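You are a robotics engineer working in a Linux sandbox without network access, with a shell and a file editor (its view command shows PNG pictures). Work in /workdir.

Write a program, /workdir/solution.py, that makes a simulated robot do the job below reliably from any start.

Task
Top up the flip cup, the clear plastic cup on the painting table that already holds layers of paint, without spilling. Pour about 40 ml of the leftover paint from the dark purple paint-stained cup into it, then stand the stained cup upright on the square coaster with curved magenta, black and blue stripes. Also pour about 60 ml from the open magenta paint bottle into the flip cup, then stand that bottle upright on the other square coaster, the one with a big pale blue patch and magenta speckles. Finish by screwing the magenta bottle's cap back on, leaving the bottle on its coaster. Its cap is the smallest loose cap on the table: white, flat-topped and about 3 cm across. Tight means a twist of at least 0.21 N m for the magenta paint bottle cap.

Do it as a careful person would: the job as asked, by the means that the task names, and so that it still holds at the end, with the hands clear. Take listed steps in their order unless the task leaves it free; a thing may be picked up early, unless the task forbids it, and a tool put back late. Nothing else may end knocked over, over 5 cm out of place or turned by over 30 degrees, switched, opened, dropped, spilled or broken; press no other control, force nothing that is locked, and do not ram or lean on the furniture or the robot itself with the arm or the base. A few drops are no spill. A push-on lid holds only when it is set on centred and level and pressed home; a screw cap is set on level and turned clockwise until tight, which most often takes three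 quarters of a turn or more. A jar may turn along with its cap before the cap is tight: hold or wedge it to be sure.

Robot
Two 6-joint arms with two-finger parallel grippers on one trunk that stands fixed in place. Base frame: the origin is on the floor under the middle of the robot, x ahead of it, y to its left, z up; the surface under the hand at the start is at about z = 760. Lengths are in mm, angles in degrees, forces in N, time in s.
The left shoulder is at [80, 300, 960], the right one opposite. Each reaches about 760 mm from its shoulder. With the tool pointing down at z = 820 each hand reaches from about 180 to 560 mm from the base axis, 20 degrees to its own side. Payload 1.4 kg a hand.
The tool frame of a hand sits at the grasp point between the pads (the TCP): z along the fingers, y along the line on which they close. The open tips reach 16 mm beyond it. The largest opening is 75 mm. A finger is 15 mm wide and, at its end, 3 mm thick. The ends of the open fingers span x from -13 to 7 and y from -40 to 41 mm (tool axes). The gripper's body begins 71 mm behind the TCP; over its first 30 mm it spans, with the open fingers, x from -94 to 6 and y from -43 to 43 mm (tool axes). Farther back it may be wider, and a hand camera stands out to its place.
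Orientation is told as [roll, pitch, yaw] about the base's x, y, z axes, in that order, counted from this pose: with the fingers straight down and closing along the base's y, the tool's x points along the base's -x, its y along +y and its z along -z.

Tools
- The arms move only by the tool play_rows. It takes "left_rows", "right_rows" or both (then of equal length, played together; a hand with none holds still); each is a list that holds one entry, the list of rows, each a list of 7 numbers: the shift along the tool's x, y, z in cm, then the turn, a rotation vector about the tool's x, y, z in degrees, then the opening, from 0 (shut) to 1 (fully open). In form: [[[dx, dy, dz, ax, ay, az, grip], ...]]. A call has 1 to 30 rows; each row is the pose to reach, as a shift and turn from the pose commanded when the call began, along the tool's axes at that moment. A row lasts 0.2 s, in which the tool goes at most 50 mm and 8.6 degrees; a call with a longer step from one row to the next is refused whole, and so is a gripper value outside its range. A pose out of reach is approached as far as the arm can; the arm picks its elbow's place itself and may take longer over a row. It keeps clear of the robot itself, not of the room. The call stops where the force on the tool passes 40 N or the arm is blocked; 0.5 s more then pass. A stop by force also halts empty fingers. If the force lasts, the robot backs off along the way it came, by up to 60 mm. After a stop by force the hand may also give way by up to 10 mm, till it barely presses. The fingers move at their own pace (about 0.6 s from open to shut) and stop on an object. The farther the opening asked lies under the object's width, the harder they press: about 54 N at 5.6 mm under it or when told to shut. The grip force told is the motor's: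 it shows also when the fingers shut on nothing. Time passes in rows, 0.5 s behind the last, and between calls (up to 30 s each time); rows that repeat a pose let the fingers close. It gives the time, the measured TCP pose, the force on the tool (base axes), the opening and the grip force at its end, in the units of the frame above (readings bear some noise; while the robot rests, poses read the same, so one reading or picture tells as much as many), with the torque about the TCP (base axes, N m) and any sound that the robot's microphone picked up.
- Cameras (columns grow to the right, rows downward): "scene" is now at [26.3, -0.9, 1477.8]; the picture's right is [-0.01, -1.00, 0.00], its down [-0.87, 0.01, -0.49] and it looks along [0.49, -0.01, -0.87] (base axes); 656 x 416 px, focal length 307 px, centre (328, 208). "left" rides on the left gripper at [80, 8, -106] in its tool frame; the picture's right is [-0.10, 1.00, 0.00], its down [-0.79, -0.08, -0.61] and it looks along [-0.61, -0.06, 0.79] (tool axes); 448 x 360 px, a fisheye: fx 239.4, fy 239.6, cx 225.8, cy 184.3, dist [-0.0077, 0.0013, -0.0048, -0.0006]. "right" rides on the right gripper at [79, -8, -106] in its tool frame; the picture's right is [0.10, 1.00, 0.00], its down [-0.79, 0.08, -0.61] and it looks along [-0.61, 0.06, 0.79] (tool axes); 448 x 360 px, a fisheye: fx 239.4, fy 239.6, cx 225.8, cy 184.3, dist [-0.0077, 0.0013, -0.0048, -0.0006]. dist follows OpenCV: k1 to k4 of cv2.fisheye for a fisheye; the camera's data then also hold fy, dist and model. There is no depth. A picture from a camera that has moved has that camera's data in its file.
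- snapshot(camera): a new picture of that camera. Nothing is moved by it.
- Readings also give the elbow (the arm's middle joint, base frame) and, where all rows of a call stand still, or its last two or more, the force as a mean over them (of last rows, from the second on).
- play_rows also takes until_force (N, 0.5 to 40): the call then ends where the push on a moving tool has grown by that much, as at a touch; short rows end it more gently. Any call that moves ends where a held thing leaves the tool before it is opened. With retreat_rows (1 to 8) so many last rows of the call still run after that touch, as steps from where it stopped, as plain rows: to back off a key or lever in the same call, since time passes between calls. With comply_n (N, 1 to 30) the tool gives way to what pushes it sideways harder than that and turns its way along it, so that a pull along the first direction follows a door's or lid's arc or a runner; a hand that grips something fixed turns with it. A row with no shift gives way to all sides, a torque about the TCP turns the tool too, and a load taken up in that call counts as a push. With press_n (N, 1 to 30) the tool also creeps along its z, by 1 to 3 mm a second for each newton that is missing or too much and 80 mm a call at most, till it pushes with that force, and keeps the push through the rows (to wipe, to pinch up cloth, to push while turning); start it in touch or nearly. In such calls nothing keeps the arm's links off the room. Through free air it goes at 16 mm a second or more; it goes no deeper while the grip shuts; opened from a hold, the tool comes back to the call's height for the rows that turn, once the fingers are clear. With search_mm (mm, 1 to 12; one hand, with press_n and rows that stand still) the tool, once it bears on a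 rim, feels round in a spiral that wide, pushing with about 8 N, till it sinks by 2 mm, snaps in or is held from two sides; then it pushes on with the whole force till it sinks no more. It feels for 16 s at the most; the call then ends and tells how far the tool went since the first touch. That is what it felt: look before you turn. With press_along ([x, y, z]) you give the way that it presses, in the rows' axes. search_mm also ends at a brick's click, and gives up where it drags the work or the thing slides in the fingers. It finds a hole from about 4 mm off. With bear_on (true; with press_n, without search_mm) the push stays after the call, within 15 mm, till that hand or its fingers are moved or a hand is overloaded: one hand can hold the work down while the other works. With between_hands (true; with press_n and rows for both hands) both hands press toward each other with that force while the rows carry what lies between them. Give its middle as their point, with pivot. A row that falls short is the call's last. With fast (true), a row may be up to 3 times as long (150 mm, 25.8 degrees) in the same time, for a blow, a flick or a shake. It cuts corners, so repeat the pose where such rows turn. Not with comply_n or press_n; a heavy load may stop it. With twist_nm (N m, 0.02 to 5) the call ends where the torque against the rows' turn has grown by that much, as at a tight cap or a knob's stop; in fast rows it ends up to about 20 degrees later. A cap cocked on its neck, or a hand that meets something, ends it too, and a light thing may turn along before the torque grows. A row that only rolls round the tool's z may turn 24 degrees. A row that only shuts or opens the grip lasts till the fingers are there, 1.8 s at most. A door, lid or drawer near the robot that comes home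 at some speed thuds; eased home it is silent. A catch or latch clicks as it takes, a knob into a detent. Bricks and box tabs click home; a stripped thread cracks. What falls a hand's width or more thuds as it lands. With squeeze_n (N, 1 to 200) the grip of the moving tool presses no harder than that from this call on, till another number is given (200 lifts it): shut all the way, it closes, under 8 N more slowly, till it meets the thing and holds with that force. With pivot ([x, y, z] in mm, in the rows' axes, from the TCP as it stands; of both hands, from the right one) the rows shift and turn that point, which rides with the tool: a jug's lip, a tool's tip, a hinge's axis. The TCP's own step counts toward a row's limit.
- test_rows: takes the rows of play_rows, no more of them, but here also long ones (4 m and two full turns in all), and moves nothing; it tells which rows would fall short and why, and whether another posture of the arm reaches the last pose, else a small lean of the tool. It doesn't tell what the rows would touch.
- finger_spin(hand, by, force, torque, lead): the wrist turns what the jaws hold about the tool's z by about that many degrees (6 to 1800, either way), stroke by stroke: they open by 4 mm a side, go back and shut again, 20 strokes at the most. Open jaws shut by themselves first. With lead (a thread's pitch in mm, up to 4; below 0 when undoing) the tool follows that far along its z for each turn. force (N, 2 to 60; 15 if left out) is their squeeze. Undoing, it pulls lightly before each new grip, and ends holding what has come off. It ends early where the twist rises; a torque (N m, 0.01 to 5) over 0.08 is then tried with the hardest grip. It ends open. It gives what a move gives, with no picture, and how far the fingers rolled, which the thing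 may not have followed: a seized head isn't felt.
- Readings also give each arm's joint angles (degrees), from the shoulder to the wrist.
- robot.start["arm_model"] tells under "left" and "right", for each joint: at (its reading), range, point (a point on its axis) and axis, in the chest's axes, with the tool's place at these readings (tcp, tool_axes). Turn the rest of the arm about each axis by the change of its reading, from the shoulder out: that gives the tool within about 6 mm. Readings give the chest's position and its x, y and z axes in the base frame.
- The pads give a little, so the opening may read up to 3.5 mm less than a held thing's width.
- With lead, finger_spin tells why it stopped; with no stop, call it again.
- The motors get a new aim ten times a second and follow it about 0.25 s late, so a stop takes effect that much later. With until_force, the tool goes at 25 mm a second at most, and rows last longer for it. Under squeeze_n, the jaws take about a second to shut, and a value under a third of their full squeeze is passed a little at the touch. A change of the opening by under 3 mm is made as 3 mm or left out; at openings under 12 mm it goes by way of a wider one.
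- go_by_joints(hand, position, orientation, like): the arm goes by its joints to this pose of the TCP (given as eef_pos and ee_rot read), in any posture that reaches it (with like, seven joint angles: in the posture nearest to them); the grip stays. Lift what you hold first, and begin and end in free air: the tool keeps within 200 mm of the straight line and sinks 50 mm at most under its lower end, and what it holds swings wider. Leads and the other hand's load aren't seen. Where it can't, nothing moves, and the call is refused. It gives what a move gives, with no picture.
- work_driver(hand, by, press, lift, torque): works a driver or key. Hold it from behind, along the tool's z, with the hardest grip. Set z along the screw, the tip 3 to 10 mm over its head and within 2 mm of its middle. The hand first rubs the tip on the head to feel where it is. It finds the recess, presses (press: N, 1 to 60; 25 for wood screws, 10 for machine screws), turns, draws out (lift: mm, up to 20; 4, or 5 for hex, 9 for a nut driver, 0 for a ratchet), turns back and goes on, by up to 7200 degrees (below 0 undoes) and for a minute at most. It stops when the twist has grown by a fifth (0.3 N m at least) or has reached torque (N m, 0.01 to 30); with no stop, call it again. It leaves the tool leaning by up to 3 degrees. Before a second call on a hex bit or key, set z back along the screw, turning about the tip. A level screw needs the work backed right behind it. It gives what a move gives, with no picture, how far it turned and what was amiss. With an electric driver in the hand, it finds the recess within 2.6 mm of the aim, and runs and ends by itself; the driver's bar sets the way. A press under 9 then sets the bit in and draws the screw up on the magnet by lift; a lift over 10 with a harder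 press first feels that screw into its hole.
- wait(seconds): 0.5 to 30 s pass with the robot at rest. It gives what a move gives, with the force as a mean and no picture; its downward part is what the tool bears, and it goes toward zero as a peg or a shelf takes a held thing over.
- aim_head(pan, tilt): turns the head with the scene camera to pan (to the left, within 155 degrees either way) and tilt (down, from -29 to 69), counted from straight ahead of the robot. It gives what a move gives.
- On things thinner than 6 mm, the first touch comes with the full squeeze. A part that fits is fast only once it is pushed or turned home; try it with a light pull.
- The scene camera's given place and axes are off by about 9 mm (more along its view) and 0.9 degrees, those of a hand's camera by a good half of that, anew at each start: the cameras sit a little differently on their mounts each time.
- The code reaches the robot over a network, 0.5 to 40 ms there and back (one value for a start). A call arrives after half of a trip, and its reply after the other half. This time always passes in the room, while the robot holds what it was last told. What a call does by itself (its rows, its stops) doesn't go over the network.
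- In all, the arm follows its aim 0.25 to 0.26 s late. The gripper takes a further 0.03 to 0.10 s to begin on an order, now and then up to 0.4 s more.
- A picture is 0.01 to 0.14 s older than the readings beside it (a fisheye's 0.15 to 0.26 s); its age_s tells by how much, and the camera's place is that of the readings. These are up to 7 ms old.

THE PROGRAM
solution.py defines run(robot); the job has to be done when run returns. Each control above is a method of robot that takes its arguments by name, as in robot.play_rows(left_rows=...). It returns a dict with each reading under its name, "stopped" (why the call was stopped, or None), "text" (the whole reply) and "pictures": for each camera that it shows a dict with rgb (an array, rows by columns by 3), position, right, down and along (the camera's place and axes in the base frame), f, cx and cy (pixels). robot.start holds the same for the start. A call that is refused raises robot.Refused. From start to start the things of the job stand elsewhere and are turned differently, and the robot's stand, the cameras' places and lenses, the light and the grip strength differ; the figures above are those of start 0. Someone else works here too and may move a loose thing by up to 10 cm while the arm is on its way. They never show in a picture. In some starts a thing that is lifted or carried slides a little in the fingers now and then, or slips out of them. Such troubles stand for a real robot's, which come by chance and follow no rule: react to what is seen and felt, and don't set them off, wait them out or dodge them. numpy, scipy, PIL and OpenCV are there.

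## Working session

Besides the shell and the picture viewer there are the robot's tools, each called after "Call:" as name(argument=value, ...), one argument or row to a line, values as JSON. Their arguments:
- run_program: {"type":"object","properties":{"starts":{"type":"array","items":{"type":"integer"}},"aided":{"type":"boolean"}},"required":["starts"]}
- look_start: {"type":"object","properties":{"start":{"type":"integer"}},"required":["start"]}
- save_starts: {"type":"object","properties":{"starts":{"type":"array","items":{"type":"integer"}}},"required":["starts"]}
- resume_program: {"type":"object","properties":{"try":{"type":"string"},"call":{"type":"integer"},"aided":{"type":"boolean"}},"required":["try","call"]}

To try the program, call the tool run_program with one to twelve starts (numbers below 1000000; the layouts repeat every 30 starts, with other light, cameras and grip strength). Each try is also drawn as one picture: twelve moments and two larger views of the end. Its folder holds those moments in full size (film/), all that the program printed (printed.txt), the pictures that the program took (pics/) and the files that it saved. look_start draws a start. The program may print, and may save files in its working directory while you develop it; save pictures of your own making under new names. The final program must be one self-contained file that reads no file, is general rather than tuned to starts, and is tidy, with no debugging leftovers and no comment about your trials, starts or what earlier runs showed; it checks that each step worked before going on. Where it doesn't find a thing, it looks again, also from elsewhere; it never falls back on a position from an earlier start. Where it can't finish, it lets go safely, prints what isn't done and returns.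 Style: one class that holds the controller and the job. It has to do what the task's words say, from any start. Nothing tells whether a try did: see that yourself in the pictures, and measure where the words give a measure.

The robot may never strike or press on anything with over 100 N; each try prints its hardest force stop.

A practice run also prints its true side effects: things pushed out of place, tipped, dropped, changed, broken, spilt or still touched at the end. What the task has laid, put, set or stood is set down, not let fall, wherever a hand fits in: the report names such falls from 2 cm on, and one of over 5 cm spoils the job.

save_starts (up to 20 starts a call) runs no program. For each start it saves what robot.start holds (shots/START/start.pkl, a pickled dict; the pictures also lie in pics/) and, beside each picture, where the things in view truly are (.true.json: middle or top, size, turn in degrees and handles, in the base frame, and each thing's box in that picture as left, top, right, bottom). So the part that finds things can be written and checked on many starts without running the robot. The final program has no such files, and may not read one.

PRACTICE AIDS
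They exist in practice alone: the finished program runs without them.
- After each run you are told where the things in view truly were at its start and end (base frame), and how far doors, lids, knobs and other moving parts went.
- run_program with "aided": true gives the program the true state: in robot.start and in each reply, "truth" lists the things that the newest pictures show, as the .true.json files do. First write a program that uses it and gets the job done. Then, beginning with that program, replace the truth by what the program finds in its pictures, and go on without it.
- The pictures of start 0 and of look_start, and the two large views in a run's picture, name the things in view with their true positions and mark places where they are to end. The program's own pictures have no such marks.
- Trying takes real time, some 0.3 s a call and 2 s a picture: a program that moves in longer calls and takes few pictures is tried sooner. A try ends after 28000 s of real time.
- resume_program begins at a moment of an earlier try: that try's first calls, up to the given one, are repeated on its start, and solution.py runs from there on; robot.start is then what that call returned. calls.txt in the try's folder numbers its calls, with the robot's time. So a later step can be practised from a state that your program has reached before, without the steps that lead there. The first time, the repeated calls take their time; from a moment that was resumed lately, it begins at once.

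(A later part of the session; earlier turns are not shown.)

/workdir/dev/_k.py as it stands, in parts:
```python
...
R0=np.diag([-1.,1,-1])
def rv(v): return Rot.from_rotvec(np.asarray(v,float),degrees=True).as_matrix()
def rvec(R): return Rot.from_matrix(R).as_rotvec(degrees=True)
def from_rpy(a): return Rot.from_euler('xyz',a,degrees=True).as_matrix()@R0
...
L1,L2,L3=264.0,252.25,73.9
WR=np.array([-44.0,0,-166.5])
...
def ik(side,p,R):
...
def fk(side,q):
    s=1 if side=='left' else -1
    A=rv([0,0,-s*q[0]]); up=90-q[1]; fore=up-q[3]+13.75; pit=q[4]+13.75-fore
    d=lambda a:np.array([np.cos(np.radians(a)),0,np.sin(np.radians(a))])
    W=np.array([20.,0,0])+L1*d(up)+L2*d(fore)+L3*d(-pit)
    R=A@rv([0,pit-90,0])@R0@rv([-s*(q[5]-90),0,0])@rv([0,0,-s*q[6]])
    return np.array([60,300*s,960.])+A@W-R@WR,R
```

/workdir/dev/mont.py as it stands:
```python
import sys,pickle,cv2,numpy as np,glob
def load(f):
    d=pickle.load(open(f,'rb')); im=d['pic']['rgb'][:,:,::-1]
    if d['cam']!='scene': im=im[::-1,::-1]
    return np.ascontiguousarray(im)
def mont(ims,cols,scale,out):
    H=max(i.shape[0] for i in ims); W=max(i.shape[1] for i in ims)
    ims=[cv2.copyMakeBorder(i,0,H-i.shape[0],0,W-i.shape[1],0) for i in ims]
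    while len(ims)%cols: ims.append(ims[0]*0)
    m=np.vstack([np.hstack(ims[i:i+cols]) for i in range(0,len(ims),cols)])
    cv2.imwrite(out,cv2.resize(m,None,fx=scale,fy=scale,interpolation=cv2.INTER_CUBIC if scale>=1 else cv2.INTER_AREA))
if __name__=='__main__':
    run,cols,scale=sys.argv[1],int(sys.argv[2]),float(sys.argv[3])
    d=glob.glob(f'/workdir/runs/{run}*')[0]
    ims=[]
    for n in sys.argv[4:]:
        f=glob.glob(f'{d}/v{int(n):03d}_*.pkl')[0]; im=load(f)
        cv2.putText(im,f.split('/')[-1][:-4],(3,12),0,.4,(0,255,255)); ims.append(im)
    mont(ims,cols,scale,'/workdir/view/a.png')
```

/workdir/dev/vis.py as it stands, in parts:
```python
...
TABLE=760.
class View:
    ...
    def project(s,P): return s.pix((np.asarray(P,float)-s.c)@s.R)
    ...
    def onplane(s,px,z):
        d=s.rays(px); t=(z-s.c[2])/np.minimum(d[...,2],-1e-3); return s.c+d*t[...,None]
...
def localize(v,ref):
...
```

View /workdir/view/a.png

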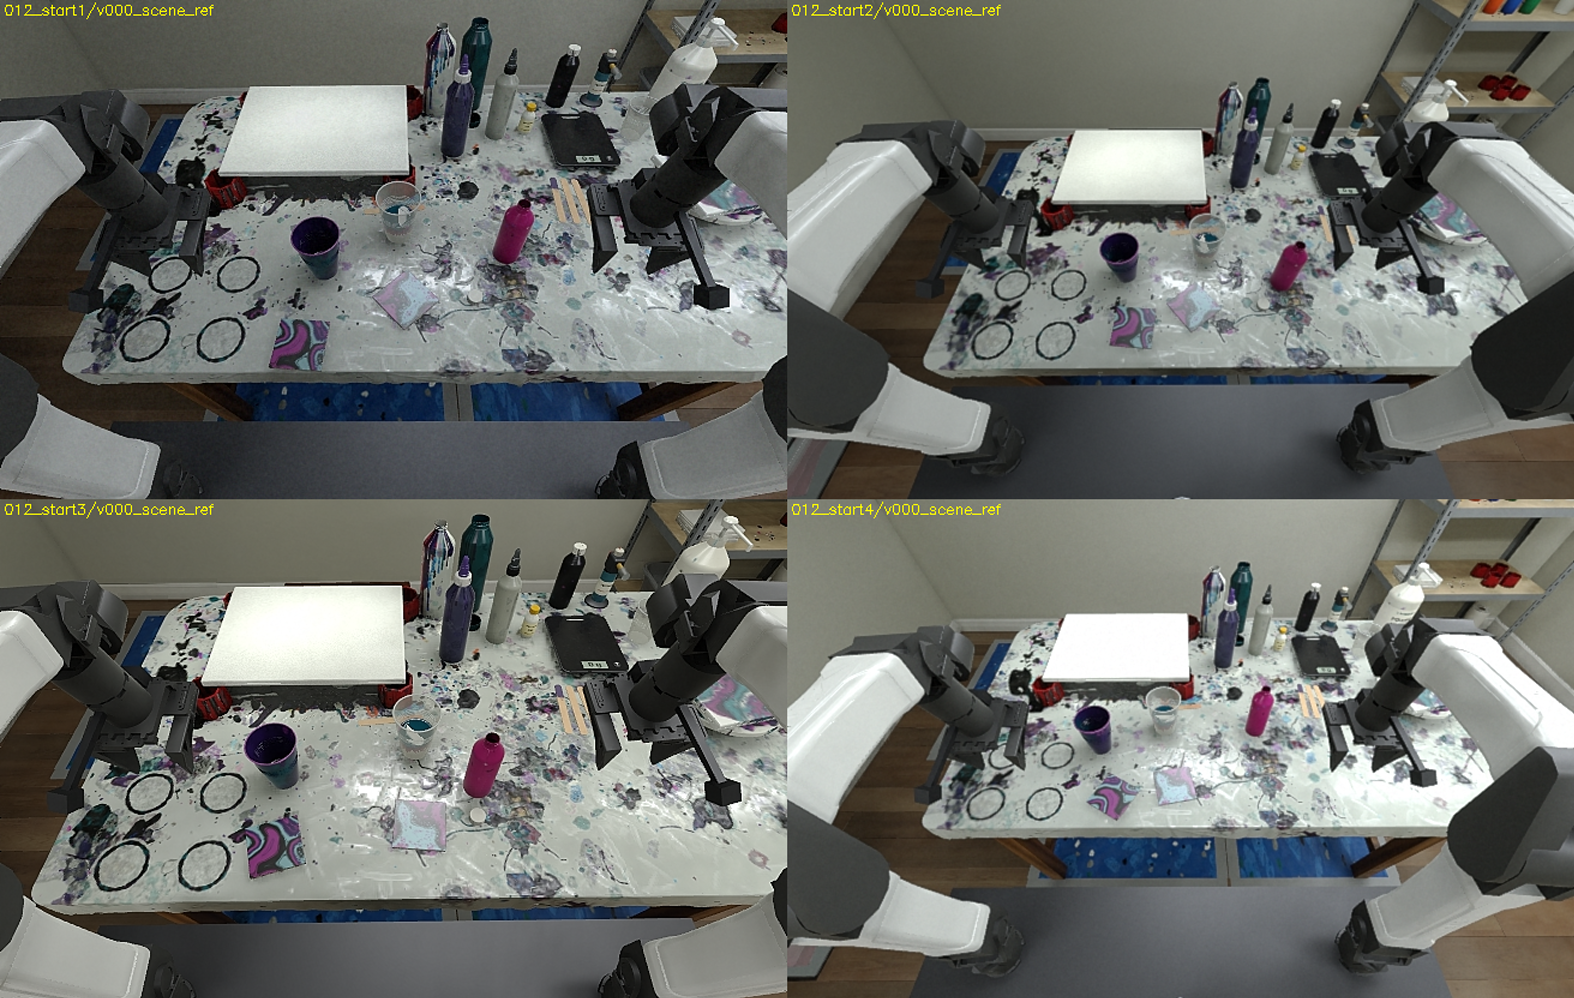

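View /workdir/view/b.png

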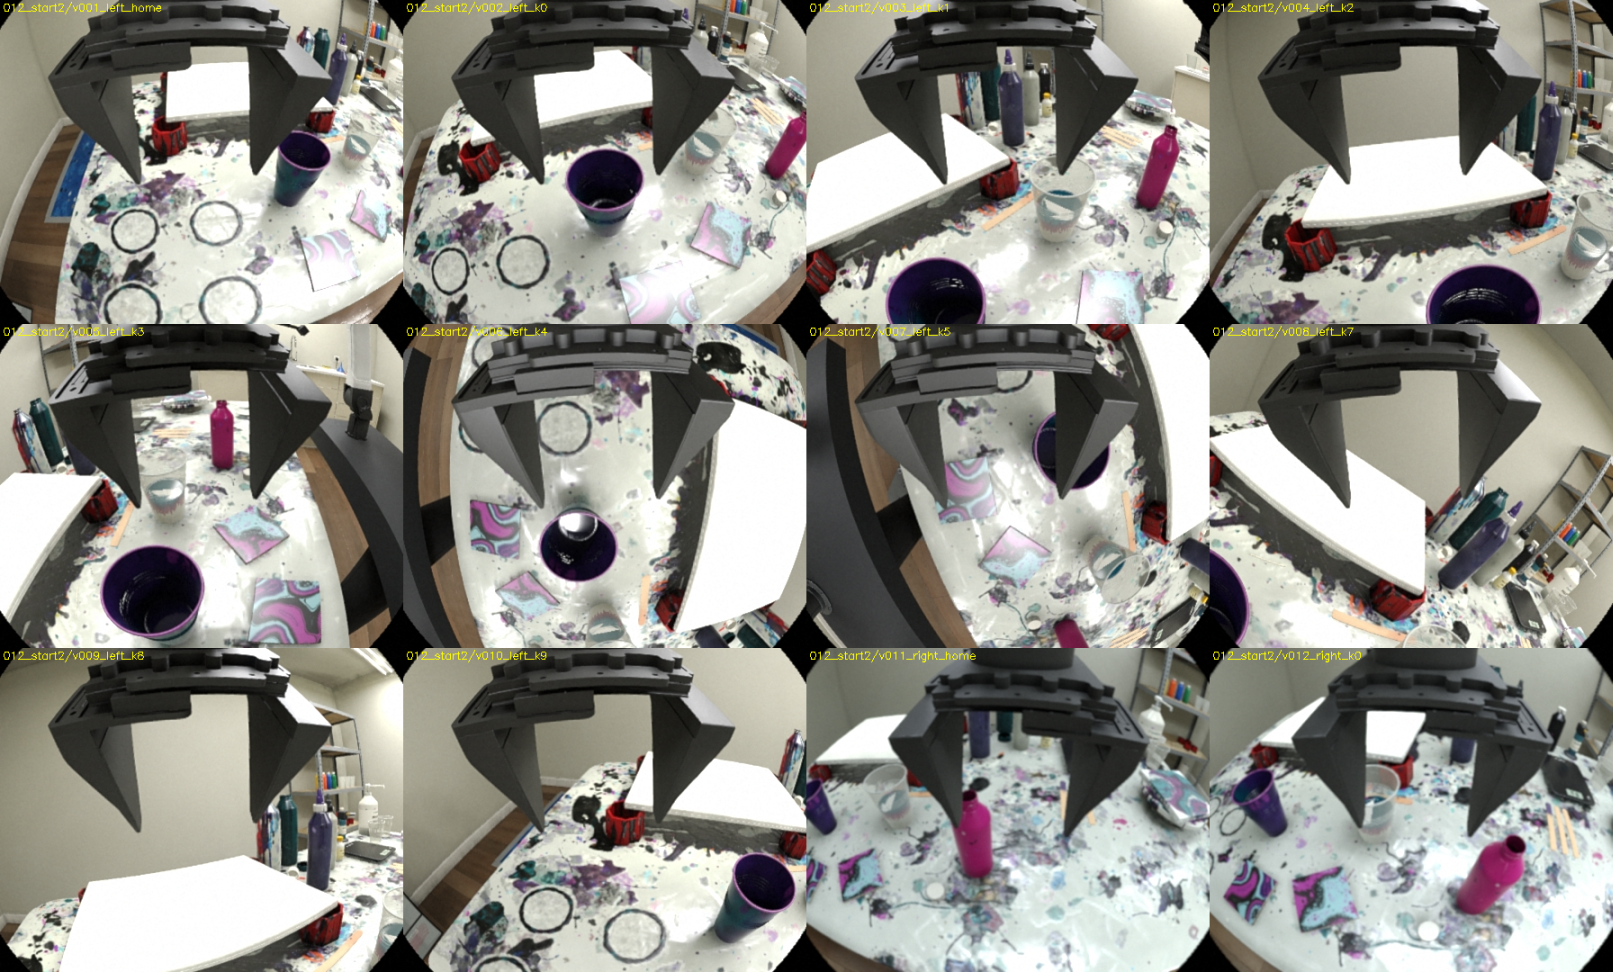

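```bash
cd /workdir/dev; cat > t9.py <<'E'
import pickle,glob,time,sys
from vis import *
np.set_printoptions(precision=1,suppress=True,linewidth=150)
out={}
for st in (1,2,3,4):
    L=[pickle.load(open(f,'rb')) for f in sorted(glob.glob(f'/workdir/runs/012_start{st}/v*.pkl'))]
    ref=View(L[0]['pic']); V=[]
    for d in L[1:]:
        v=View(d['pic']); r=localize(v,ref); h=d['cam']
        if r is None or r[1]<20: print(st,h,d['tag'],'fail',r and r[1:3]); continue
        v.q=ref.project(v.P); v.h=h; v.tag=d['tag']; v.p=np.array(d['read'][h+'_eef_pos']); v.B=from_rpy(d['read'][h+'_ee_rot']); v.n=r[1:]; v.rgb=None; V.append(v)
    def setx(x):
        ref.c=ref.c0+x[:3]; ref.R=rv(x[3:6])@ref.R0
        for j,v in enumerate(V):
            y=x[6+6*j:12+6*j]; v.c=v.c0+y[:3]; v.R=rv(y[3:])@v.R0
    def res(x):
        setx(x); r=[x[:3]/6,x[3:6]/.6]
        for j,v in enumerate(V):
            y=x[6+6*j:12+6*j]; r+=[(v.project(ref.onplane(v.q,TABLE))-v.px).ravel()/.7,y[:3]/15,y[3:]/4]
        return np.concatenate(r)
    x=least_squares(res,np.r_[np.zeros(6),np.concatenate([np.r_[v.c-v.c0,rvec(v.R@v.R0.T)] for v in V])],loss='soft_l1',max_nfev=12).x; setx(x); print('scene',x[:6])
    for j,v in enumerate(V): print(st,v.h[0],v.tag,x[6+6*j:12+6*j],v.n[0],v.n[1],round(v.n[2],2))
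    ref.rgb=None; out[st]=(ref,V)
pickle.dump(out,open('ba.pkl','wb'))
E
time python3 t9.py
```

```text
1 left k8 fail (np.int64(19), 34)
scene [ 7.5  2.1  1.4  0.5 -0.1  0. ]
1 l home [-7.8 -1.8 -1.7  1.9 -0.6  0.7] 143 157 0.51
1 l k0 [-5.3  0.5 -1.2  1.9 -1.1  0.7] 138 161 0.58
1 l k1 [-4.1  3.4 -2.9  1.6 -1.2  1.2] 89 107 0.73
1 l k2 [-6.8 -2.2 -3.5  1.5 -0.7  1. ] 68 73 0.48
1 l k3 [-5.5  6.6 -4.3  1.3 -2.   1.2] 41 63 0.73
1 l k4 [-4.4 -9.  -1.4  1.7  0.2 -0.4] 70 100 0.71
1 l k5 [-2.7 -4.7 -1.7  1.8 -0.1 -0.3] 91 124 0.69
1 l k7 [-0.2 -5.7  0.7  1.5  0.9  2.1] 49 67 0.58
1 l k9 [-6.9 -4.  -2.7  1.5 -0.4  0.8] 108 120 0.41
1 r home [-0.1  1.5  5.5 -0.6  0.5 -2.2] 126 143 0.59
1 r k0 [-0.2 -0.6  3.6 -0.8  0.1 -2.2] 142 165 0.64
1 r k1 [-1.1 -0.6  4.1 -0.9  0.5 -2.5] 91 126 0.56
1 r k2 [-1.8  0.4  2.2  0.5  0.6 -1.9] 89 97 0.61
1 r k3 [ 2.3 -6.4  5.6 -1.3  0.5 -2.4] 67 89 0.63
1 r k4 [ 6.5  2.   4.3 -0.2  2.  -0.8] 105 119 0.62
1 r k5 [ 7.6  1.   5.2 -1.1  2.  -1. ] 81 104 0.69
1 r k7 [ 0.9  0.8  3.3  0.2  2.1 -1.9] 79 109 0.78
1 r k8 [-1.9  0.6  1.2  1.   1.4 -1.9] 52 59 0.65
1 r k9 [ 0.2  3.9  3.4  0.1  0.3 -2.1] 107 121 0.58
scene [ 3.8  2.  -4.8 -0.2 -0.3  0.1]
2 l home [-3.5 -1.4  2.   1.7  0.4 -0.6] 139 154 0.52
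2 l k0 [-2.9 -2.3  0.5  1.7 -0.5 -0.7] 122 151 0.56
2 l k1 [-1.2 -2.4  1.5  2.  -0.7 -0.2] 64 83 0.66
2 l k2 [-2.6 -1.2  1.6  1.5 -0.1 -0.3] 64 79 0.63
2 l k3 [ 5.4  3.2  1.6  2.  -0.6 -1.1] 46 74 0.78
2 l k4 [-7.5 -4.2 -5.2  1.1 -1.5 -0.8] 67 101 0.72
2 l k5 [-7.4 -2.3 -5.7  0.8 -1.7 -0.7] 97 121 0.75
2 l k7 [ 4.6 -1.2  2.9  1.3  0.3  0.1] 49 76 0.68
2 l k8 [ 0.  -0.3  5.1  1.6  0.7  0.1] 29 42 0.65
2 l k9 [-3.4 -0.9  1.6  1.2  0.3 -0.5] 108 117 0.46
2 r home [-3.1  2.5  9.4 -0.5  0.5  0.2] 127 152 0.76
2 r k0 [-2.8 -1.4  9.7 -1.   0.3  0.2] 114 159 0.77
2 r k1 [-3.6 -1.1  8.7 -1.5  0.5 -0.1] 92 128 0.62
2 r k2 [-3.1  3.   6.8 -0.9  1.   0.2] 78 88 0.68
2 r k3 [-4.3 -8.2  8.  -1.   0.4 -0.1] 63 91 0.77
2 r k4 [11.3 -3.   8.  -0.5  1.6  0.9] 81 99 0.75
2 r k5 [ 9.6 -5.   6.3 -0.8  0.9  0.6] 77 100 0.65
2 r k7 [ 1.   3.4  9.7 -1.7  2.  -0.7] 64 104 0.72
2 r k8 [-4.1  5.2  6.4 -0.8  1.6 -0.2] 36 50 0.72
2 r k9 [-0.9  4.8  8.6 -0.3  1.   0.2] 91 110 0.68
scene [ 0.9  1.8  2.   0.1  0.1 -1.2]
3 l home [-7.8 -6.6  0.  -0.6 -1.2 -1.3] 125 141 0.47
3 l k0 [-6.1 -2.2  2.2 -0.9 -0.3 -1.2] 126 148 0.61
3 l k1 [-4.2  0.8  0.3 -0.4 -0.  -1.4] 79 97 0.61
3 l k2 [-6.5 -4.5 -0.1 -0.4 -0.  -1.8] 60 67 0.52
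3 l k3 [-2.4  1.2 -0.7 -0.4 -0.8 -0.9] 57 74 0.65
3 l k4 [-1.  -2.6 10.8 -1.2 -2.1 -1.1] 62 80 0.65
3 l k5 [ 0.2 -0.1  8.8 -1.6 -1.9 -0.6] 92 113 0.67
3 l k7 [-6.  -3.7  3.2  0.1 -0.1 -1.5] 62 87 0.46
3 l k8 [ 1.7  1.5  5.5  0.2  0.9 -2.2] 22 34 0.69
3 l k9 [-5.  -9.6  2.1 -0.7 -0.4 -1.5] 99 104 0.4
3 r home [ 3.2 -3.2 -5.9 -3.2 -1.   3.4] 130 150 0.69
3 r k0 [ 5.1 -1.3 -8.1 -2.  -1.9  3.6] 127 146 0.64
3 r k1 [ 8.6  6.2 -2.6 -3.1 -2.3  2.7] 102 125 0.57
3 r k2 [ 7.7 -3.2 -2.  -3.4 -1.2  2.4] 83 98 0.49
3 r k3 [ 2.4 10.5  0.8 -2.9 -3.7  2.8] 61 74 0.73
3 r k4 [-11.9   2.9 -15.4  -2.4  -4.1   3.1] 99 111 0.64
3 r k5 [-12.3   1.9 -15.6  -1.2  -4.7   3.1] 82 110 0.83
3 r k7 [ 8.9  0.5 -5.4 -3.7 -2.9  1.4] 63 71 0.44
3 r k8 [18.5  8.4 20.4 -5.7  0.8  0.9] 27 47 0.69
3 r k9 [ 3.8 -7.4 -2.9 -3.  -0.1  2.8] 100 107 0.61
scene [-3.2 -2.9  7.2 -0.  -0.4 -0.2]
4 l home [ -6.4   1.4 -12.9  -1.1  -3.4  -1.6] 114 125 0.57
4 l k0 [ -4.7   1.9 -12.3  -2.8  -2.   -1.4] 147 171 0.63
4 l k1 [ -1.7  -0.5 -10.   -2.5  -1.5  -1.8] 116 135 0.59
4 l k2 [-1.8  1.8 -5.1 -1.6 -2.  -2.2] 73 83 0.53
4 l k3 [-3.7 -8.3 -9.7 -2.4 -2.3 -1.2] 52 75 0.81
4 l k4 [-20.6  -0.3  -5.8  -1.   -4.9  -0.6] 106 129 0.65
4 l k5 [-15.    8.7 -10.8  -3.1  -4.5  -0.5] 86 110 0.7
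4 l k7 [-4.6 -0.3 -2.7 -1.  -2.7 -1.7] 48 64 0.68
4 l k8 [ 8.9  9.1 -0.8 -1.6 -0.9 -2.6] 24 31 0.8
4 l k9 [-4.9  3.9 -6.9 -1.2 -2.7 -2. ] 106 117 0.5
4 r home [ 7.8  8.9  2.9  0.4  6.6 -1.2] 102 117 0.7
4 r k0 [ 6.6  0.7  1.  -2.8  5.9 -1.3] 137 159 0.68
4 r k1 [ 1.8 -4.9 -3.3 -3.8  6.  -1.2] 133 169 0.78
4 r k2 [ 4.  -0.9 -3.8 -1.2  6.7 -0.6] 106 120 0.63
4 r k3 [-3.8 -5.6 -1.7 -3.6  6.9 -1.2] 89 111 0.8
4 r k4 [ 24.9  -2.1 -11.6   1.2   7.1  -0.6] 107 125 0.78
4 r k5 [ 25.4  -0.9 -10.3  -1.    7.2  -0.9] 83 107 0.81
4 r k7 [10.4 -2.6 -5.7 -2.1  7.4 -1.1] 81 105 0.72
4 r k8 [ 1.7  5.5 -7.8 -0.7  7.6 -0.7] 62 71 0.72
4 r k9 [ 9.7  3.6 -1.   0.8  6.4 -0.8] 115 136 0.55
real	1m4.803s
user	1m5.486s
sys	0m2.734s
```

```bash
cd /workdir/dev; cat > t10.py <<'E'
import pickle,glob,time,sys
from vis import *
np.set_printoptions(precision=2,suppress=True,linewidth=150)
IDX=[0,1,3,4,5,6]
def chain(side,q):
    s=1 if side=='left' else -1
    A=rv([0,0,-s*q[0]]); up=90-q[1]; fore=up-q[3]+13.75; pit=q[4]+13.75-fore
    d=lambda a:A@np.array([np.cos(np.radians(a)),0,np.sin(np.radians(a))])
    B=np.array([60,300*s,960.]); S=B+20*A[:,0]; E=S+L1*d(up); P=E+L2*d(fore); W=P+L3*d(-pit)
    R1=A@rv([0,pit-90,0])@R0; R=R1@rv([-s*(q[5]-90),0,0])@rv([0,0,-s*q[6]])
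    return np.array([[0,0,-s],A[:,1],A[:,1],A[:,1],-s*R1[:,0],-s*R[:,2]]),np.array([B,S,E,P,W,W]),W-R@WR,R
def torque(ax,pt,p,R):
    ms=[(.8,(pt[1]+pt[2])/2,1),(.8,(pt[2]+pt[3])/2,2),(.35,(pt[3]+pt[4])/2,3),(.35,pt[4],4),(.7,p+R@[-30,0,-90],5)]
    return np.array([sum(m*9.81e-3*np.cross(c-pt[j],[0,0,-1])@ax[j] for m,c,k in ms if k>=j) for j in range(6)])
if __name__=='__main__':
  D=pickle.load(open('ba.pkl','rb'))
  for name in ('off','off+comp','off+comp+back'):
    print(name)
    for st,(ref,V) in D.items():
        for h in('left','right'):
            A=[];y=[]
            for v in V:
                if v.h!=h or v.n[0]<40: continue
                q=ik(h,v.p,v.B)[0]; ax,pt,p,R=chain(h,q); t=torque(ax,pt,p,R)
                J=np.vstack([np.radians(np.cross(ax,v.c0-pt).T),ax.T]); M=np.kron(np.eye(2),R)
                A.append(np.hstack([J,M]+([J*t] if 'comp' in name else [])+([J*np.tanh(t/.05)] if 'back' in name else []))); y.append(np.r_[v.c-v.c0,rvec(v.R@v.R0.T)])
            A=np.vstack(A); y=np.concatenate(y); w=np.tile([1/1.5]*3+[1/.3]*3,len(y)//6)
            pr=np.r_[[1/2]*6,[1/3]*3,[1/.35]*3,[1/1]*(A.shape[1]-12)]
            x=np.linalg.lstsq(np.vstack([A*w[:,None],np.diag(pr)]),np.r_[y*w,pr*0],rcond=None)[0]; r=(y-A@x).reshape(-1,6)
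            print(st,h[0],np.sqrt((r[:,:3]**2).mean()).round(2),np.sqrt((r[:,3:]**2).mean()).round(2),x.round(1)[:12],x[12:].round(1))
  print('sag')
  for st in D:
    log=pickle.load(open(f'/workdir/runs/012_start{st}/log.pkl','rb'))
    for h in('left','right'):
        Q=np.array([(ik(h,*c)[0][IDX],ik(h,*r)[0][IDX],torque(*chain(h,ik(h,*r)[0]))) for g,c,r in log if g==h])
        e=(Q[1:,1]-Q[1:,0]); sg=np.sign(Q[1:,0]-Q[:-1,1]); t=Q[1:,2]
        o=[]
        for j in range(6):
            A=np.c_[sg[:,j],t[:,j]]; x=np.linalg.lstsq(A,e[:,j],rcond=None)[0]; o.append(np.r_[x,(e[:,j]-A@x).std()])
        print(st,h[0],*o)
E
python3 t10.py
```

```text
off
1 l 1.8 0.34 [ 0.1 -1.1  1.4 -0.7  1.6  0.5  4.  -1.4  2.  -0.6  0.   0. ] []
1 r 1.18 0.27 [-0.   1.  -2.1  1.4  0.8  1.9  3.1 -2.6 -1.8  0.1  0.3  0.1] []
2 l 2.46 0.32 [ 0.4 -0.9  1.2 -0.9  1.9 -0.5 -1.1 -0.9 -1.1  0.3  0.9  0. ] []
2 r 1.75 0.36 [-0.4  0.9 -2.5  2.9  0.3 -0.4  2.   5.4 -2.3  0.4 -0.3 -0.2] []
3 l 1.42 0.26 [ 0.1 -0.6  0.5 -0.8 -1.1 -0.9  5.5 -4.  -2.4 -0.2  0.4  0.2] []
3 r 1.75 0.28 [ 0.6 -1.7  2.7 -2.7  2.6 -3.2 -7.8  4.4  3.2  0.   0.9 -0.2] []
4 l 3.04 0.32 [-0.  -3.6  6.6 -6.  -1.8 -1.3 -3.3 -0.9 -0.1  0.   0.3  0.1] []
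4 r 3.28 0.36 [-0.7  4.3 -5.   7.7  0.6  0.6 -4.   5.2  6.6 -0.3  0.1 -0.1] []
off+comp
1 l 1.79 0.23 [ 0.  -2.   1.5 -0.8  1.4  0.5  3.8 -1.6  2.7 -0.7  0.1  0. ] [ 0.   0.1 -0.1  0.8  0.7 -0.5]
1 r 1.17 0.21 [-0.1  1.  -1.4  1.3  0.6  1.9  3.5 -2.7 -1.4  0.3  0.3  0.1] [ 0.   0.  -0.2  0.7  0.8 -0.1]
2 l 2.43 0.25 [ 0.4 -1.6  2.8 -0.9  1.9 -0.5 -1.  -0.8 -0.5  0.3  0.8  0. ] [-0.   0.1 -0.4  1.  -0.1 -0.4]
2 r 1.77 0.28 [-0.4  0.4 -0.5  2.7  0.1 -0.5  2.6  5.4 -1.9  0.6 -0.2 -0.2] [ 0.   0.1 -0.5  0.9  1.2 -0.4]
3 l 1.36 0.17 [ 0.1 -1.8 -0.5 -0.8 -1.1 -0.9  4.6 -4.3 -1.6 -0.2  0.4  0.2] [ 0.   0.1  0.2  0.3 -0.1 -0.1]
3 r 1.43 0.23 [ 0.5 -3.2  1.3 -2.7  2.6 -3.1 -8.8  4.7  4.   0.   0.8 -0.2] [-0.   0.2  0.3  0.2 -0.1  0. ]
4 l 2.87 0.27 [-0.  -5.1  5.9 -5.9 -1.7 -1.3 -4.2 -1.1  0.7  0.1  0.2  0.1] [-0.   0.2  0.2  0.4 -0.7 -0.3]
4 r 3.03 0.34 [-0.7  5.4 -1.7  7.4  0.3  0.5 -2.3  4.7  6.5 -0.1  0.1 -0.1] [-0.  -0.1 -0.8  1.4  1.2  0.1]
off+comp+back
1 l 1.67 0.19 [ 0.  -1.6  1.3 -0.8  1.3  0.4  3.7 -1.5  2.6 -0.7  0.   0. ] [-0.   0.1 -0.1  0.5 -0.1 -0.1  0.  -0.4  0.3  0.1  0.4 -0.9]
1 r 1.11 0.2 [-0.1  0.8 -1.3  1.4  0.6  1.9  3.4 -2.5 -1.2  0.2  0.3  0.1] [ 0.   0.  -0.1  0.8  0.1 -0.   0.   0.2 -0.3 -0.2  0.4 -0.1]
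2 l 2.29 0.22 [ 0.5 -1.3  2.8 -1.1  1.6 -0.5 -1.1  0.1 -0.9 -0.   0.6  0. ] [ 0.   0.1 -0.6  0.1 -0.6 -0.  -0.  -0.3  0.7  0.7  0.2 -0.6]
2 r 1.6 0.22 [-0.5  0.3 -0.9  2.8  0.1 -0.6  2.6  6.1 -1.8  0.5 -0.1 -0.2] [-0.   0.1 -0.3  1.2  0.2 -0.1  0.   0.1 -0.2 -0.4  0.5 -0.8]
3 l 1.33 0.13 [ 0.1 -1.4 -0.4 -0.8 -1.2 -0.9  4.5 -4.1 -1.4 -0.3  0.3  0.2] [ 0.   0.1  0.2  0.2 -1.  -0.   0.  -0.3 -0.1  0.1  0.4 -0.1]
3 r 1.35 0.18 [ 0.6 -2.5  1.6 -2.8  2.3 -3.  -8.9  3.7  4.1  0.3  0.6 -0.2] [ 0.   0.2  0.1 -0.5 -1.1  0.  -0.  -0.6  0.4  0.6  0.4  0.1]
4 l 2.65 0.25 [ 0.1 -4.1  5.6 -6.  -2.  -1.2 -4.3 -0.1  0.4 -0.2 -0.1  0. ] [ 0.   0.2 -0.1 -0.5 -1.3 -0.  -0.  -1.   1.4  0.8  0.3 -0.4]
4 r 2.92 0.33 [-0.8  4.4 -1.8  7.5  0.3  0.5 -2.3  5.3  6.9 -0.3  0.2 -0.1] [-0.  -0.1 -0.7  1.8  0.5  0.   0.   1.1 -0.4 -0.4  0.4  0. ]
sag
1 l [-0.17  0.    0.12] [-0.69  0.01  0.22] [-0.39  0.01  0.43] [-0.23  0.13  0.27] [-0.34  0.49  0.15] [-0.44 -1.15  0.13]
1 r [-0.26  0.    0.12] [-0.58 -0.01  0.19] [-0.36  0.06  0.35] [-0.34 -0.38  0.31] [-0.25  0.33  0.14] [-0.34  0.58  0.17]
2 l [-0.16  0.    0.07] [-0.62  0.01  0.24] [-0.31  0.    0.32] [-0.2  -0.18  0.18] [-0.36  0.51  0.14] [-0.35 -2.63  0.14]
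2 r [-0.17  0.    0.07] [-0.7   0.02  0.15] [-0.41 -0.04  0.4 ] [-0.22 -0.02  0.33] [-0.41  0.15  0.12] [-0.29 -2.45  0.15]
3 l [-0.14  0.    0.07] [-0.72 -0.    0.2 ] [-0.43  0.03  0.26] [-0.32 -0.27  0.19] [-0.32  0.01  0.15] [-0.2   0.43  0.17]
3 r [-0.13  0.    0.08] [-0.7  -0.01  0.17] [-0.47  0.04  0.33] [-0.31  0.13  0.26] [-0.37  0.29  0.14] [-0.28 -4.24  0.12]
4 l [-0.16  0.    0.08] [-0.6   0.02  0.19] [-0.35 -0.04  0.32] [-0.18  0.19  0.28] [-0.29  0.2   0.13] [-0.34 -2.2   0.13]
4 r [-0.24  0.    0.1 ] [-0.71  0.01  0.27] [-0.33  0.02  0.36] [-0.24 -0.22  0.26] [-0.21  0.1   0.11] [-0.3  -2.88  0.12]
```

```bash
cd /workdir/dev; cat > t11.py <<'E'
from t10 import *
D=pickle.load(open('ba.pkl','rb'))
for mode in(0,1):
 for st,(ref,V) in D.items():
  V=[v for v in V if v.n[0]>=40]
  for v in V:
    v.j=ik(v.h,v.p,v.B)[0]; v.t=torque(*chain(v.h,v.j)); v.m=v.B.T@(v.c0-v.p); v.M=v.B.T@v.R0
  def res(x,show=False):
    ref.c=ref.c0+x[:3]; ref.R=rv(x[3:6])@ref.R0
    r=[x[:3]/6,x[3:6]/.6]; E=[]
    for k in(0,1): r.append(x[6+12*k:18+12*k]/np.r_[[3]*6,[4]*3,[.4]*3])
    r.append(x[30:42]/(np.r_[[.5]*6,[.3]*6] if mode else 1e-3))
    for i,v in enumerate(V):
        y=x[6:18] if v.h=='left' else x[18:30]
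        q=v.j.copy(); q[IDX]+=y[:6]+x[30:36]*v.t+x[36:42]*np.tanh(v.t/.05); p,R=fk(v.h,q)
        e=x[42+6*i:48+6*i]
        v.c=p+R@(v.m+y[6:9])+e[:3]; v.R=rv(e[3:])@R@rv(y[9:])@v.M
        r+=[(v.project(ref.onplane(v.q,TABLE))-v.px).ravel()/1.,e[:3]/1.5,e[3:]/.3]
    return np.concatenate(r)
  x=least_squares(res,np.zeros(42+6*len(V)),loss='soft_l1',max_nfev=10).x; e=x[42:].reshape(-1,6)
  print(st,'scene',x[:6].round(1),'slack',np.sqrt((e[:,:3]**2).mean()).round(2),np.sqrt((e[:,3:]**2).mean()).round(2),np.abs(e).max(0).round(1))
  print('   ',x[6:18].round(1),x[18:30].round(1)); 
  if mode: print('   ',x[30:42])
E
time python3 t11.py
```

```text
1 scene [ 0.   0.  -0.   0.5 -0.3  0.1] slack 0.01 0.1 [0.  0.  0.  0.2 0.3 0.1]
    [-0.3  0.1  0.3  0.3  0.6  0.   0.   0.1 -0.  -0.6  0.1 -0.1] [-0.5  0.1  0.2  0.3  0.3  0.6  0.1 -0.1 -0.1  0.3  0.2  0.7]
2 scene [ 0.1  0.  -0.  -0.  -0.4  0.1] slack 0.01 0.09 [0.  0.  0.  0.2 0.2 0.1]
    [-0.2 -0.   0.1  0.2  0.8 -0.5  0.   0.  -0.  -0.3  0.2  0.4] [-0.2 -0.1  0.2  0.5  0.3 -0.2  0.1  0.  -0.1  0.1  0.  -0.2]
3 scene [-0.   0.   0.2  0.2  0.  -1. ] slack 0.05 0.29 [0.1 0.1 0.1 0.7 0.8 0.3]
    [ 0.1 -0.5 -0.1  0.3 -0.8 -0.3  0.4 -0.1 -0.2  0.3  0.8  0.6] [ 0.5  0.7 -0.  -1.4  1.6 -1.8 -0.2  0.   0.4  0.5 -0.3 -1.7]
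4 scene [-0.   0.   0.1  0.2 -0.3 -0.2] slack 0.04 0.27 [0.1 0.1 0.1 0.8 0.5 0.4]
    [ 0.3 -0.7 -0.6 -0.6 -0.7 -0.4 -0.   0.   0.1  0.4 -0.2  0.4] [-0.1  1.1  1.2  1.2 -0.2  0.5 -0.   0.1 -0.  -0.6  0.4  0.2]
1 scene [ 0.1  0.   0.   0.7 -0.4 -0.1] slack 0.03 0.22 [0.1 0.1 0.1 0.6 0.4 0.4]
    [-0.  -0.3  0.1  0.   1.   0.1  0.2  0.   0.  -0.7  0.3 -0.1] [-0.2 -0.4 -0.1  0.3  0.3  1.   0.2 -0.  -0.2  0.4  0.5  1. ]
    [ 0.    0.01  0.14  0.36 -0.01 -0.02 -0.   -0.67 -0.05  0.16  0.54 -0.29]
2 scene [ 0.1  0.  -0.2  0.2 -0.3 -0.1] slack 0.06 0.3 [0.1 0.2 0.2 1.1 0.6 0.6]
    [ 0.3 -0.2  0.   0.1  1.4 -0.5  0.1  0.1  0.  -0.2  0.6  0.4] [-0.  -0.6 -0.   1.5  0.3  0.3  0.1  0.2 -0.5  0.1  0.1 -0.2]
    [ 0.    0.03 -0.04  0.03  0.06 -0.01 -0.   -0.74  0.03  0.42  0.6  -0.12]
3 scene [ 1.6  1.   3.2  0.1  0.1 -0.4] slack 0.84 0.16 [1.4 2.3 1.4 0.4 0.4 0.4]
    [-0.6 -2.4  0.3 -0.9 -1.4 -0.1  4.7 -2.1 -1.5 -0.5  0.3  0.9] [ 1.3 -1.6 -0.  -2.4  2.3 -2.8 -7.2  1.4  2.9  0.2  0.9 -0.6]
    [ 0.    0.13  0.16 -0.23 -0.4   0.01 -0.    0.27  0.01  0.39  0.26 -0.  ]
4 scene [-0.3 -0.4  0.4  0.3 -0.3 -2. ] slack 0.14 0.43 [0.2 0.3 0.4 1.3 0.8 0.8]
    [ 1.4 -0.2 -0.1 -2.8 -1.5 -1.4  0.   0.5  0.7  0.2 -0.4  0.3] [-0.9  1.1  0.6  2.4  0.7  1.9 -0.6  0.9 -0.3 -0.6  0.4 -0. ]
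    [-0.   -0.03  0.13  0.36 -0.06  0.02 -0.    0.72  0.4   0.11  0.14  0.2 ]
real	0m40.072s
user	0m54.674s
sys	0m0.304s
```

```bash
cd /workdir/dev; cat > t11.py <<'E'
from t10 import *
D=pickle.load(open('ba.pkl','rb'))
def gn(res,x,n=4):
    for _ in range(n):
        r=res(x); J=np.array([(res(x+d)-r)/1e-3 for d in np.eye(len(x))*1e-3]).T
        x=x-np.linalg.lstsq(J,r,rcond=None)[0]
    res(x); return x
for mode in(0,1):
 for st,(ref,V) in D.items():
  V=[v for v in V if v.n[0]>=40]
  for v in V:
    v.j=ik(v.h,v.p,v.B)[0]; v.t=torque(*chain(v.h,v.j)); v.m=v.B.T@(v.c0-v.p); v.M=v.B.T@v.R0
  def res(x,show=False):
    ref.c=ref.c0+x[:3]; ref.R=rv(x[3:6])@ref.R0
    r=[x[:3]/6,x[3:6]/.6]; E=[]
    for k in(0,1): r.append(x[6+12*k:18+12*k]/np.r_[[3]*6,[4]*3,[.4]*3])
    r.append(x[30:42]/(np.r_[[.5]*6,[.3]*6] if mode else 1e-3))
    for i,v in enumerate(V):
        y=x[6:18] if v.h=='left' else x[18:30]
        q=v.j.copy(); q[IDX]+=y[:6]+x[30:36]*v.t+x[36:42]*np.tanh(v.t/.05); p,R=fk(v.h,q)
        e=x[42+6*i:48+6*i]
        v.c=p+R@(v.m+y[6:9])+e[:3]; v.R=rv(e[3:])@R@rv(y[9:])@v.M
        r+=[(v.project(ref.onplane(v.q,TABLE))-v.px).ravel()/1.,e[:3]/1.5,e[3:]/.3]
    return np.concatenate(r)
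  x=gn(res,np.zeros(42+6*len(V))); e=x[42:].reshape(-1,6)
  print(st,'scene',x[:6].round(1),'slack',np.sqrt((e[:,:3]**2).mean()).round(2),np.sqrt((e[:,3:]**2).mean()).round(2),np.abs(e).max(0).round(1))
  print('   ',x[6:18].round(1),x[18:30].round(1)); 
  if mode: print('   ',x[30:42])
E
time python3 t11.py
```

```text
1 scene [ 3.2  4.5  4.9  0.5 -0.1 -0.6] slack 0.71 0.2 [1.4 1.5 1.6 0.3 0.5 0.3]
    [ 0.5 -0.5  0.8 -0.7  1.7  0.3  5.6  0.6 -1.8 -0.4 -0.  -0. ] [-0.3  0.1 -0.6  0.8  0.9  2.2  4.  -3.2 -4.3  0.1  0.4  0.1]
2 scene [ 1.8  6.6 -4.6 -0.2 -0.3 -0.7] slack 0.92 0.19 [1.9 2.3 1.8 0.5 0.5 0.3]
    [ 0.8 -0.3  0.9 -1.1  1.8 -1.   0.2 -0.3 -3.3  0.3  0.7  0. ] [-0.4 -0.1 -0.3  1.6  0.6  0.2  3.1  5.1 -5.7  0.3 -0.2 -0.1]
3 scene [ 2.9  1.4  8.1  0.1  0.2 -0.3] slack 0.88 0.18 [1.9 2.2 1.5 0.4 0.4 0.3]
    [-1.  -0.4 -0.  -0.4 -1.2 -1.1  6.5 -3.8 -3.7 -0.3  0.4  0.1] [ 1.1  0.3 -1.  -1.   2.4 -3.7 -7.4  3.6  5.4  0.   0.8 -0.1]
4 scene [-5.8  1.3  9.9  0.  -0.4 -3. ] slack 1.16 0.22 [2.  2.6 1.8 0.3 0.5 0.4]
    [ 1.9 -0.7  1.7 -3.8 -2.1 -2.  -2.4  0.2  2.6  0.   0.1  0. ] [-2.9  1.1  0.2  5.6  0.7  1.  -2.6  5.9  2.3 -0.4  0.  -0.1]
1 scene [ 2.7  4.4  3.4  0.5 -0.1 -0.6] slack 0.72 0.13 [1.7 1.6 2.  0.3 0.2 0.2]
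    [ 0.5 -1.6  1.2 -0.9  1.5  0.3  4.9  0.2 -0.5 -0.5 -0.  -0. ] [-0.2 -1.1 -0.2  0.6  0.7  2.3  3.3 -2.9 -3.1  0.3  0.3  0.1]
    [ 0.    0.09  0.02  0.29 -0.07 -0.04  0.   -0.03  0.01  0.08  0.29 -0.17]
2 scene [ 1.1  6.6 -5.8 -0.2 -0.3 -0.7] slack 0.88 0.15 [2.1 2.1 2.2 0.3 0.3 0.3]
    [ 0.8 -1.5  1.9 -1.3  1.6 -1.  -0.5 -0.5 -2.2  0.1  0.7  0. ] [-0.4 -1.3  0.7  1.3  0.4  0.2  2.5  5.2 -4.8  0.4 -0.2 -0.1]
    [ 0.    0.11 -0.14  0.18 -0.14 -0.04  0.   -0.03  0.03  0.19  0.29 -0.18]
3 scene [ 1.5  1.4  6.4  0.1  0.1 -0.3] slack 0.75 0.12 [1.2 1.9 1.5 0.3 0.3 0.3]
    [-0.9 -2.1  0.1 -0.7 -1.3 -1.   5.4 -4.1 -2.8 -0.4  0.3  0.1] [ 1.1 -1.4 -0.9 -1.4  2.3 -3.6 -8.5  3.8  6.3  0.1  0.8 -0.1]
    [-0.    0.14  0.17 -0.07 -0.36 -0.    0.   -0.04 -0.01  0.17  0.26 -0.01]
4 scene [-5.7  1.3  8.3  0.  -0.4 -3. ] slack 1.15 0.17 [2.  2.7 1.4 0.3 0.3 0.3]
    [ 2.  -1.4  3.3 -4.1 -2.3 -2.  -2.7  0.2  3.6 -0.1  0.1  0. ] [-2.8  0.5  1.7  5.3  0.5  1.1 -2.9  5.8  3.2 -0.2 -0.  -0.1]
    [-0.    0.06 -0.27  0.59 -0.09 -0.02 -0.   -0.01  0.05  0.14  0.2  -0.11]
real	0m14.071s
user	0m17.872s
sys	0m0.172s
```

```bash
cd /workdir/dev; cat > t12.py <<'E'
from t10 import *
D=pickle.load(open('ba.pkl','rb'))
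def gn(res,x,n=4):
    for _ in range(n):
        r=res(x); J=np.array([(res(x+d)-r)/1e-3 for d in np.eye(len(x))*1e-3]).T
        x=x-np.linalg.lstsq(J,r,rcond=None)[0]
    res(x); return x
N=24
for mode,pr in(('tcp-rot',np.r_[[1]*6,[4]*3,[.4]*3,[3]*6,[1e-3]*6]),('base',np.r_[[3]*6,[4]*3,[.4]*3,[1e-3]*6,[8]*3,[1]*3]),('both',np.r_[[1]*6,[4]*3,[.4]*3,[3]*6,[8]*3,[1]*3])):
 print(mode)
 for st,(ref,V) in D.items():
  if st<3: continue
  V=[v for v in V if v.n[0]>=40]
  for v in V:
    v.j=ik(v.h,v.p,v.B)[0]; v.t=torque(*chain(v.h,v.j)); v.m=v.B.T@(v.c0-v.p); v.M=v.B.T@v.R0
  def res(x,show=False):
    ref.c=ref.c0+x[:3]; ref.R=rv(x[3:6])@ref.R0
    r=[x[:3]/6,x[3:6]/.6]; E=[]
    for k in(0,1): r.append(x[6+N*k:6+N+N*k]/pr)
    for i,v in enumerate(V):
        y=x[6:6+N] if v.h=='left' else x[6+N:6+2*N]
        q=v.j.copy(); q[IDX]+=y[:6]+np.tanh(v.t/.05)*[0,0,0,.15,.27,-.12]; p,R=fk(v.h,q); q[IDX]+=y[12:18]; R=fk(v.h,q)[1]
        b=np.array([60,300 if v.h=='left' else -300,960]); p=b+rv(y[21:])@(p-b)+y[18:21]; R=rv(y[21:])@R
        e=x[6+2*N+6*i:12+2*N+6*i]
        v.c=p+R@(v.m+y[6:9])+e[:3]; v.R=rv(e[3:])@R@rv(y[9:12])@v.M
        r+=[(v.project(ref.onplane(v.q,TABLE))-v.px).ravel()/1.,e[:3]/1.5,e[3:]/.3]
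    return np.concatenate(r)
  x=gn(res,np.zeros(6+2*N+6*len(V))); e=x[6+2*N:].reshape(-1,6)
  print(st,'scene',x[:6].round(1),'slack',np.sqrt((e[:,:3]**2).mean()).round(2),np.sqrt((e[:,3:]**2).mean()).round(2),np.abs(e).max(0).round(1),(res(x)**2).sum().round())
  for k in(0,1): print('   ',*[a.round(1) for a in np.split(x[6+N*k:6+N+N*k],[6,12,18])]); 
E
time python3 t12.py
```

```text
tcp-rot
3 scene [ 1.7  1.1  3.7  0.1  0.1 -0.2] slack 0.79 0.14 [1.9 1.8 1.4 0.3 0.4 0.3] 628.0
    [-0.8 -0.4  0.3  0.2 -1.8 -0. ] [ 4.5 -2.3 -3.4 -0.4  0.4  0.1] [-0.5 -0.4 -0.4 -0.4  0.4 -1.3] [ 0. -0.  0.  0. -0.  0.]
    [ 1.1 -0.  -0.3 -1.   1.5 -0.4] [-8.5  0.5  6.1  0.2  0.7 -0.1] [-0.4 -0.2 -0.2 -0.2  0.6 -3.7] [-0.  0.  0. -0. -0.  0.]
4 scene [-5.3  0.5 10.1  0.  -0.4 -2.3] slack 1.3 0.2 [1.9 3.4 2.1 0.4 0.4 0.4] 938.0
    [ 1.6 -0.3  0.6 -1.5 -1.4 -0.3] [-4.4  1.   3.9 -0.3  0.2  0. ] [-0.4 -0.6 -0.6 -0.6 -1.1 -1.7] [-0.  0. -0.  0. -0. -0.]
    [-2.4  1.   0.6  3.6  0.4  0.4] [-0.4  6.3  1.6 -0.3  0.1 -0.1] [0.6 0.5 0.5 0.5 0.1 1. ] [ 0. -0.  0. -0. -0. -0.]
base
3 scene [ 1.9  0.4  1.5  0.1  0.1 -0.1] slack 0.6 0.13 [0.9 1.5 1.  0.3 0.3 0.3] 609.0
    [-1.2 -0.8  0.6 -0.4 -2.  -1.1] [ 5.2 -2.8 -3.9 -0.4  0.2  0.1] [-0. -0. -0. -0.  0. -0.] [-1.8 -3.5 -4.5  0.6 -0.5  0.1]
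    [ 0.9  0.3  0.3 -2.   1.9 -3.8] [-7.7  3.3  5.2  0.2  0.7 -0.1] [-0. -0. -0. -0. -0. -0.] [-1.5  2.8  0.6 -0.1 -0.4  0.1]
4 scene [-4.1  0.7 10.5 -0.  -0.4 -0.8] slack 0.86 0.15 [1.3 2.6 1.2 0.3 0.4 0.2] 872.0
    [-0.  -0.8 -0.5 -2.  -2.4 -1.8] [-3.6  1.   4.3 -0.2  0.3  0. ] [-0. -0. -0. -0. -0. -0.] [-10.8   2.6  -7.2   0.2   0.2   0. ]
    [-0.2  0.3  0.5  6.2 -0.1  1.6] [-3.4  5.2  2.8 -0.2  0.  -0.1] [ 0.  0.  0.  0. -0. -0.] [18.1 -3.9 -4.2 -0.6 -0.3 -0. ]
both
3 scene [ 1.2  0.5  0.7  0.1  0.1 -0.3] slack 0.59 0.12 [0.8 1.4 0.9 0.3 0.2 0.2] 615.0
    [-0.5 -0.4  0.6  0.3 -1.7 -0. ] [ 4.2 -2.2 -3.9 -0.4  0.3  0.1] [-0.1 -0.3 -0.3 -0.3 -0.2 -1.1] [-0.2 -3.5 -2.8  0.5 -0.6  0.5]
    [ 0.4  0.1 -0.1 -1.   1.6 -0.4] [-8.6  0.4  5.7  0.2  0.7 -0.1] [-0.1 -0.1 -0.1 -0.1  0.2 -3.6] [-2.   2.6 -2.2 -0.2 -0.4  0.4]
4 scene [-3.9  0.4 11.9 -0.  -0.4 -0.6] slack 1.0 0.16 [1.8 3.  1.4 0.3 0.4 0.3] 894.0
    [ 0.1 -0.6 -0.6 -1.3 -1.5 -0.2] [-3.7  1.3  4.1 -0.3  0.2  0. ] [-0.7 -0.2 -0.2 -0.2 -1.2 -1.7] [-8.8  3.3 -6.2  0.3 -0.  -0.1]
    [-0.1  0.5  1.6  3.6  0.2  0.4] [-0.9  6.9  2.2 -0.2  0.1 -0.1] [ 0.3  0.3  0.3  0.3 -0.4  1.2] [15.7 -4.   3.2 -0.7 -0.2 -0.1]
real	0m14.311s
user	0m17.221s
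sys	0m0.136s
```

```bash
cd /workdir/dev; cat > t13.py <<'E'
import pickle,glob,cv2,numpy as np
from mont import mont
ims=[]
for st,h in((1,'left'),(2,'right'),(3,'right'),(4,'left')):
    L=[pickle.load(open(f,'rb'))['pic']['rgb'] for f in sorted(glob.glob(f'/workdir/runs/012_start{st}/v*{h}*.pkl'))]
    g=np.array(L[:5]).astype(float).mean(-1); m=np.sort(g,0)[-2].astype(np.uint8)
    im=cv2.resize(cv2.cvtColor(m,cv2.COLOR_GRAY2BGR)[130:360,60:400],None,fx=2.2,fy=2.2,interpolation=cv2.INTER_CUBIC)
    for x in range(60,400,20): cv2.putText(im,str(x),(int((x-60)*2.2),10),0,.3,(0,0,255)); cv2.line(im,(int((x-60)*2.2),10),(int((x-60)*2.2),20),(0,0,255))
    for y in range(140,360,20): cv2.putText(im,'- '+str(y),(0,int((y-130)*2.2)+3),0,.3,(0,0,255))
    ims.append(im)
mont(ims,2,1,'/workdir/view/a.png')
E
python3 t13.py
```

```text
(no output)
```

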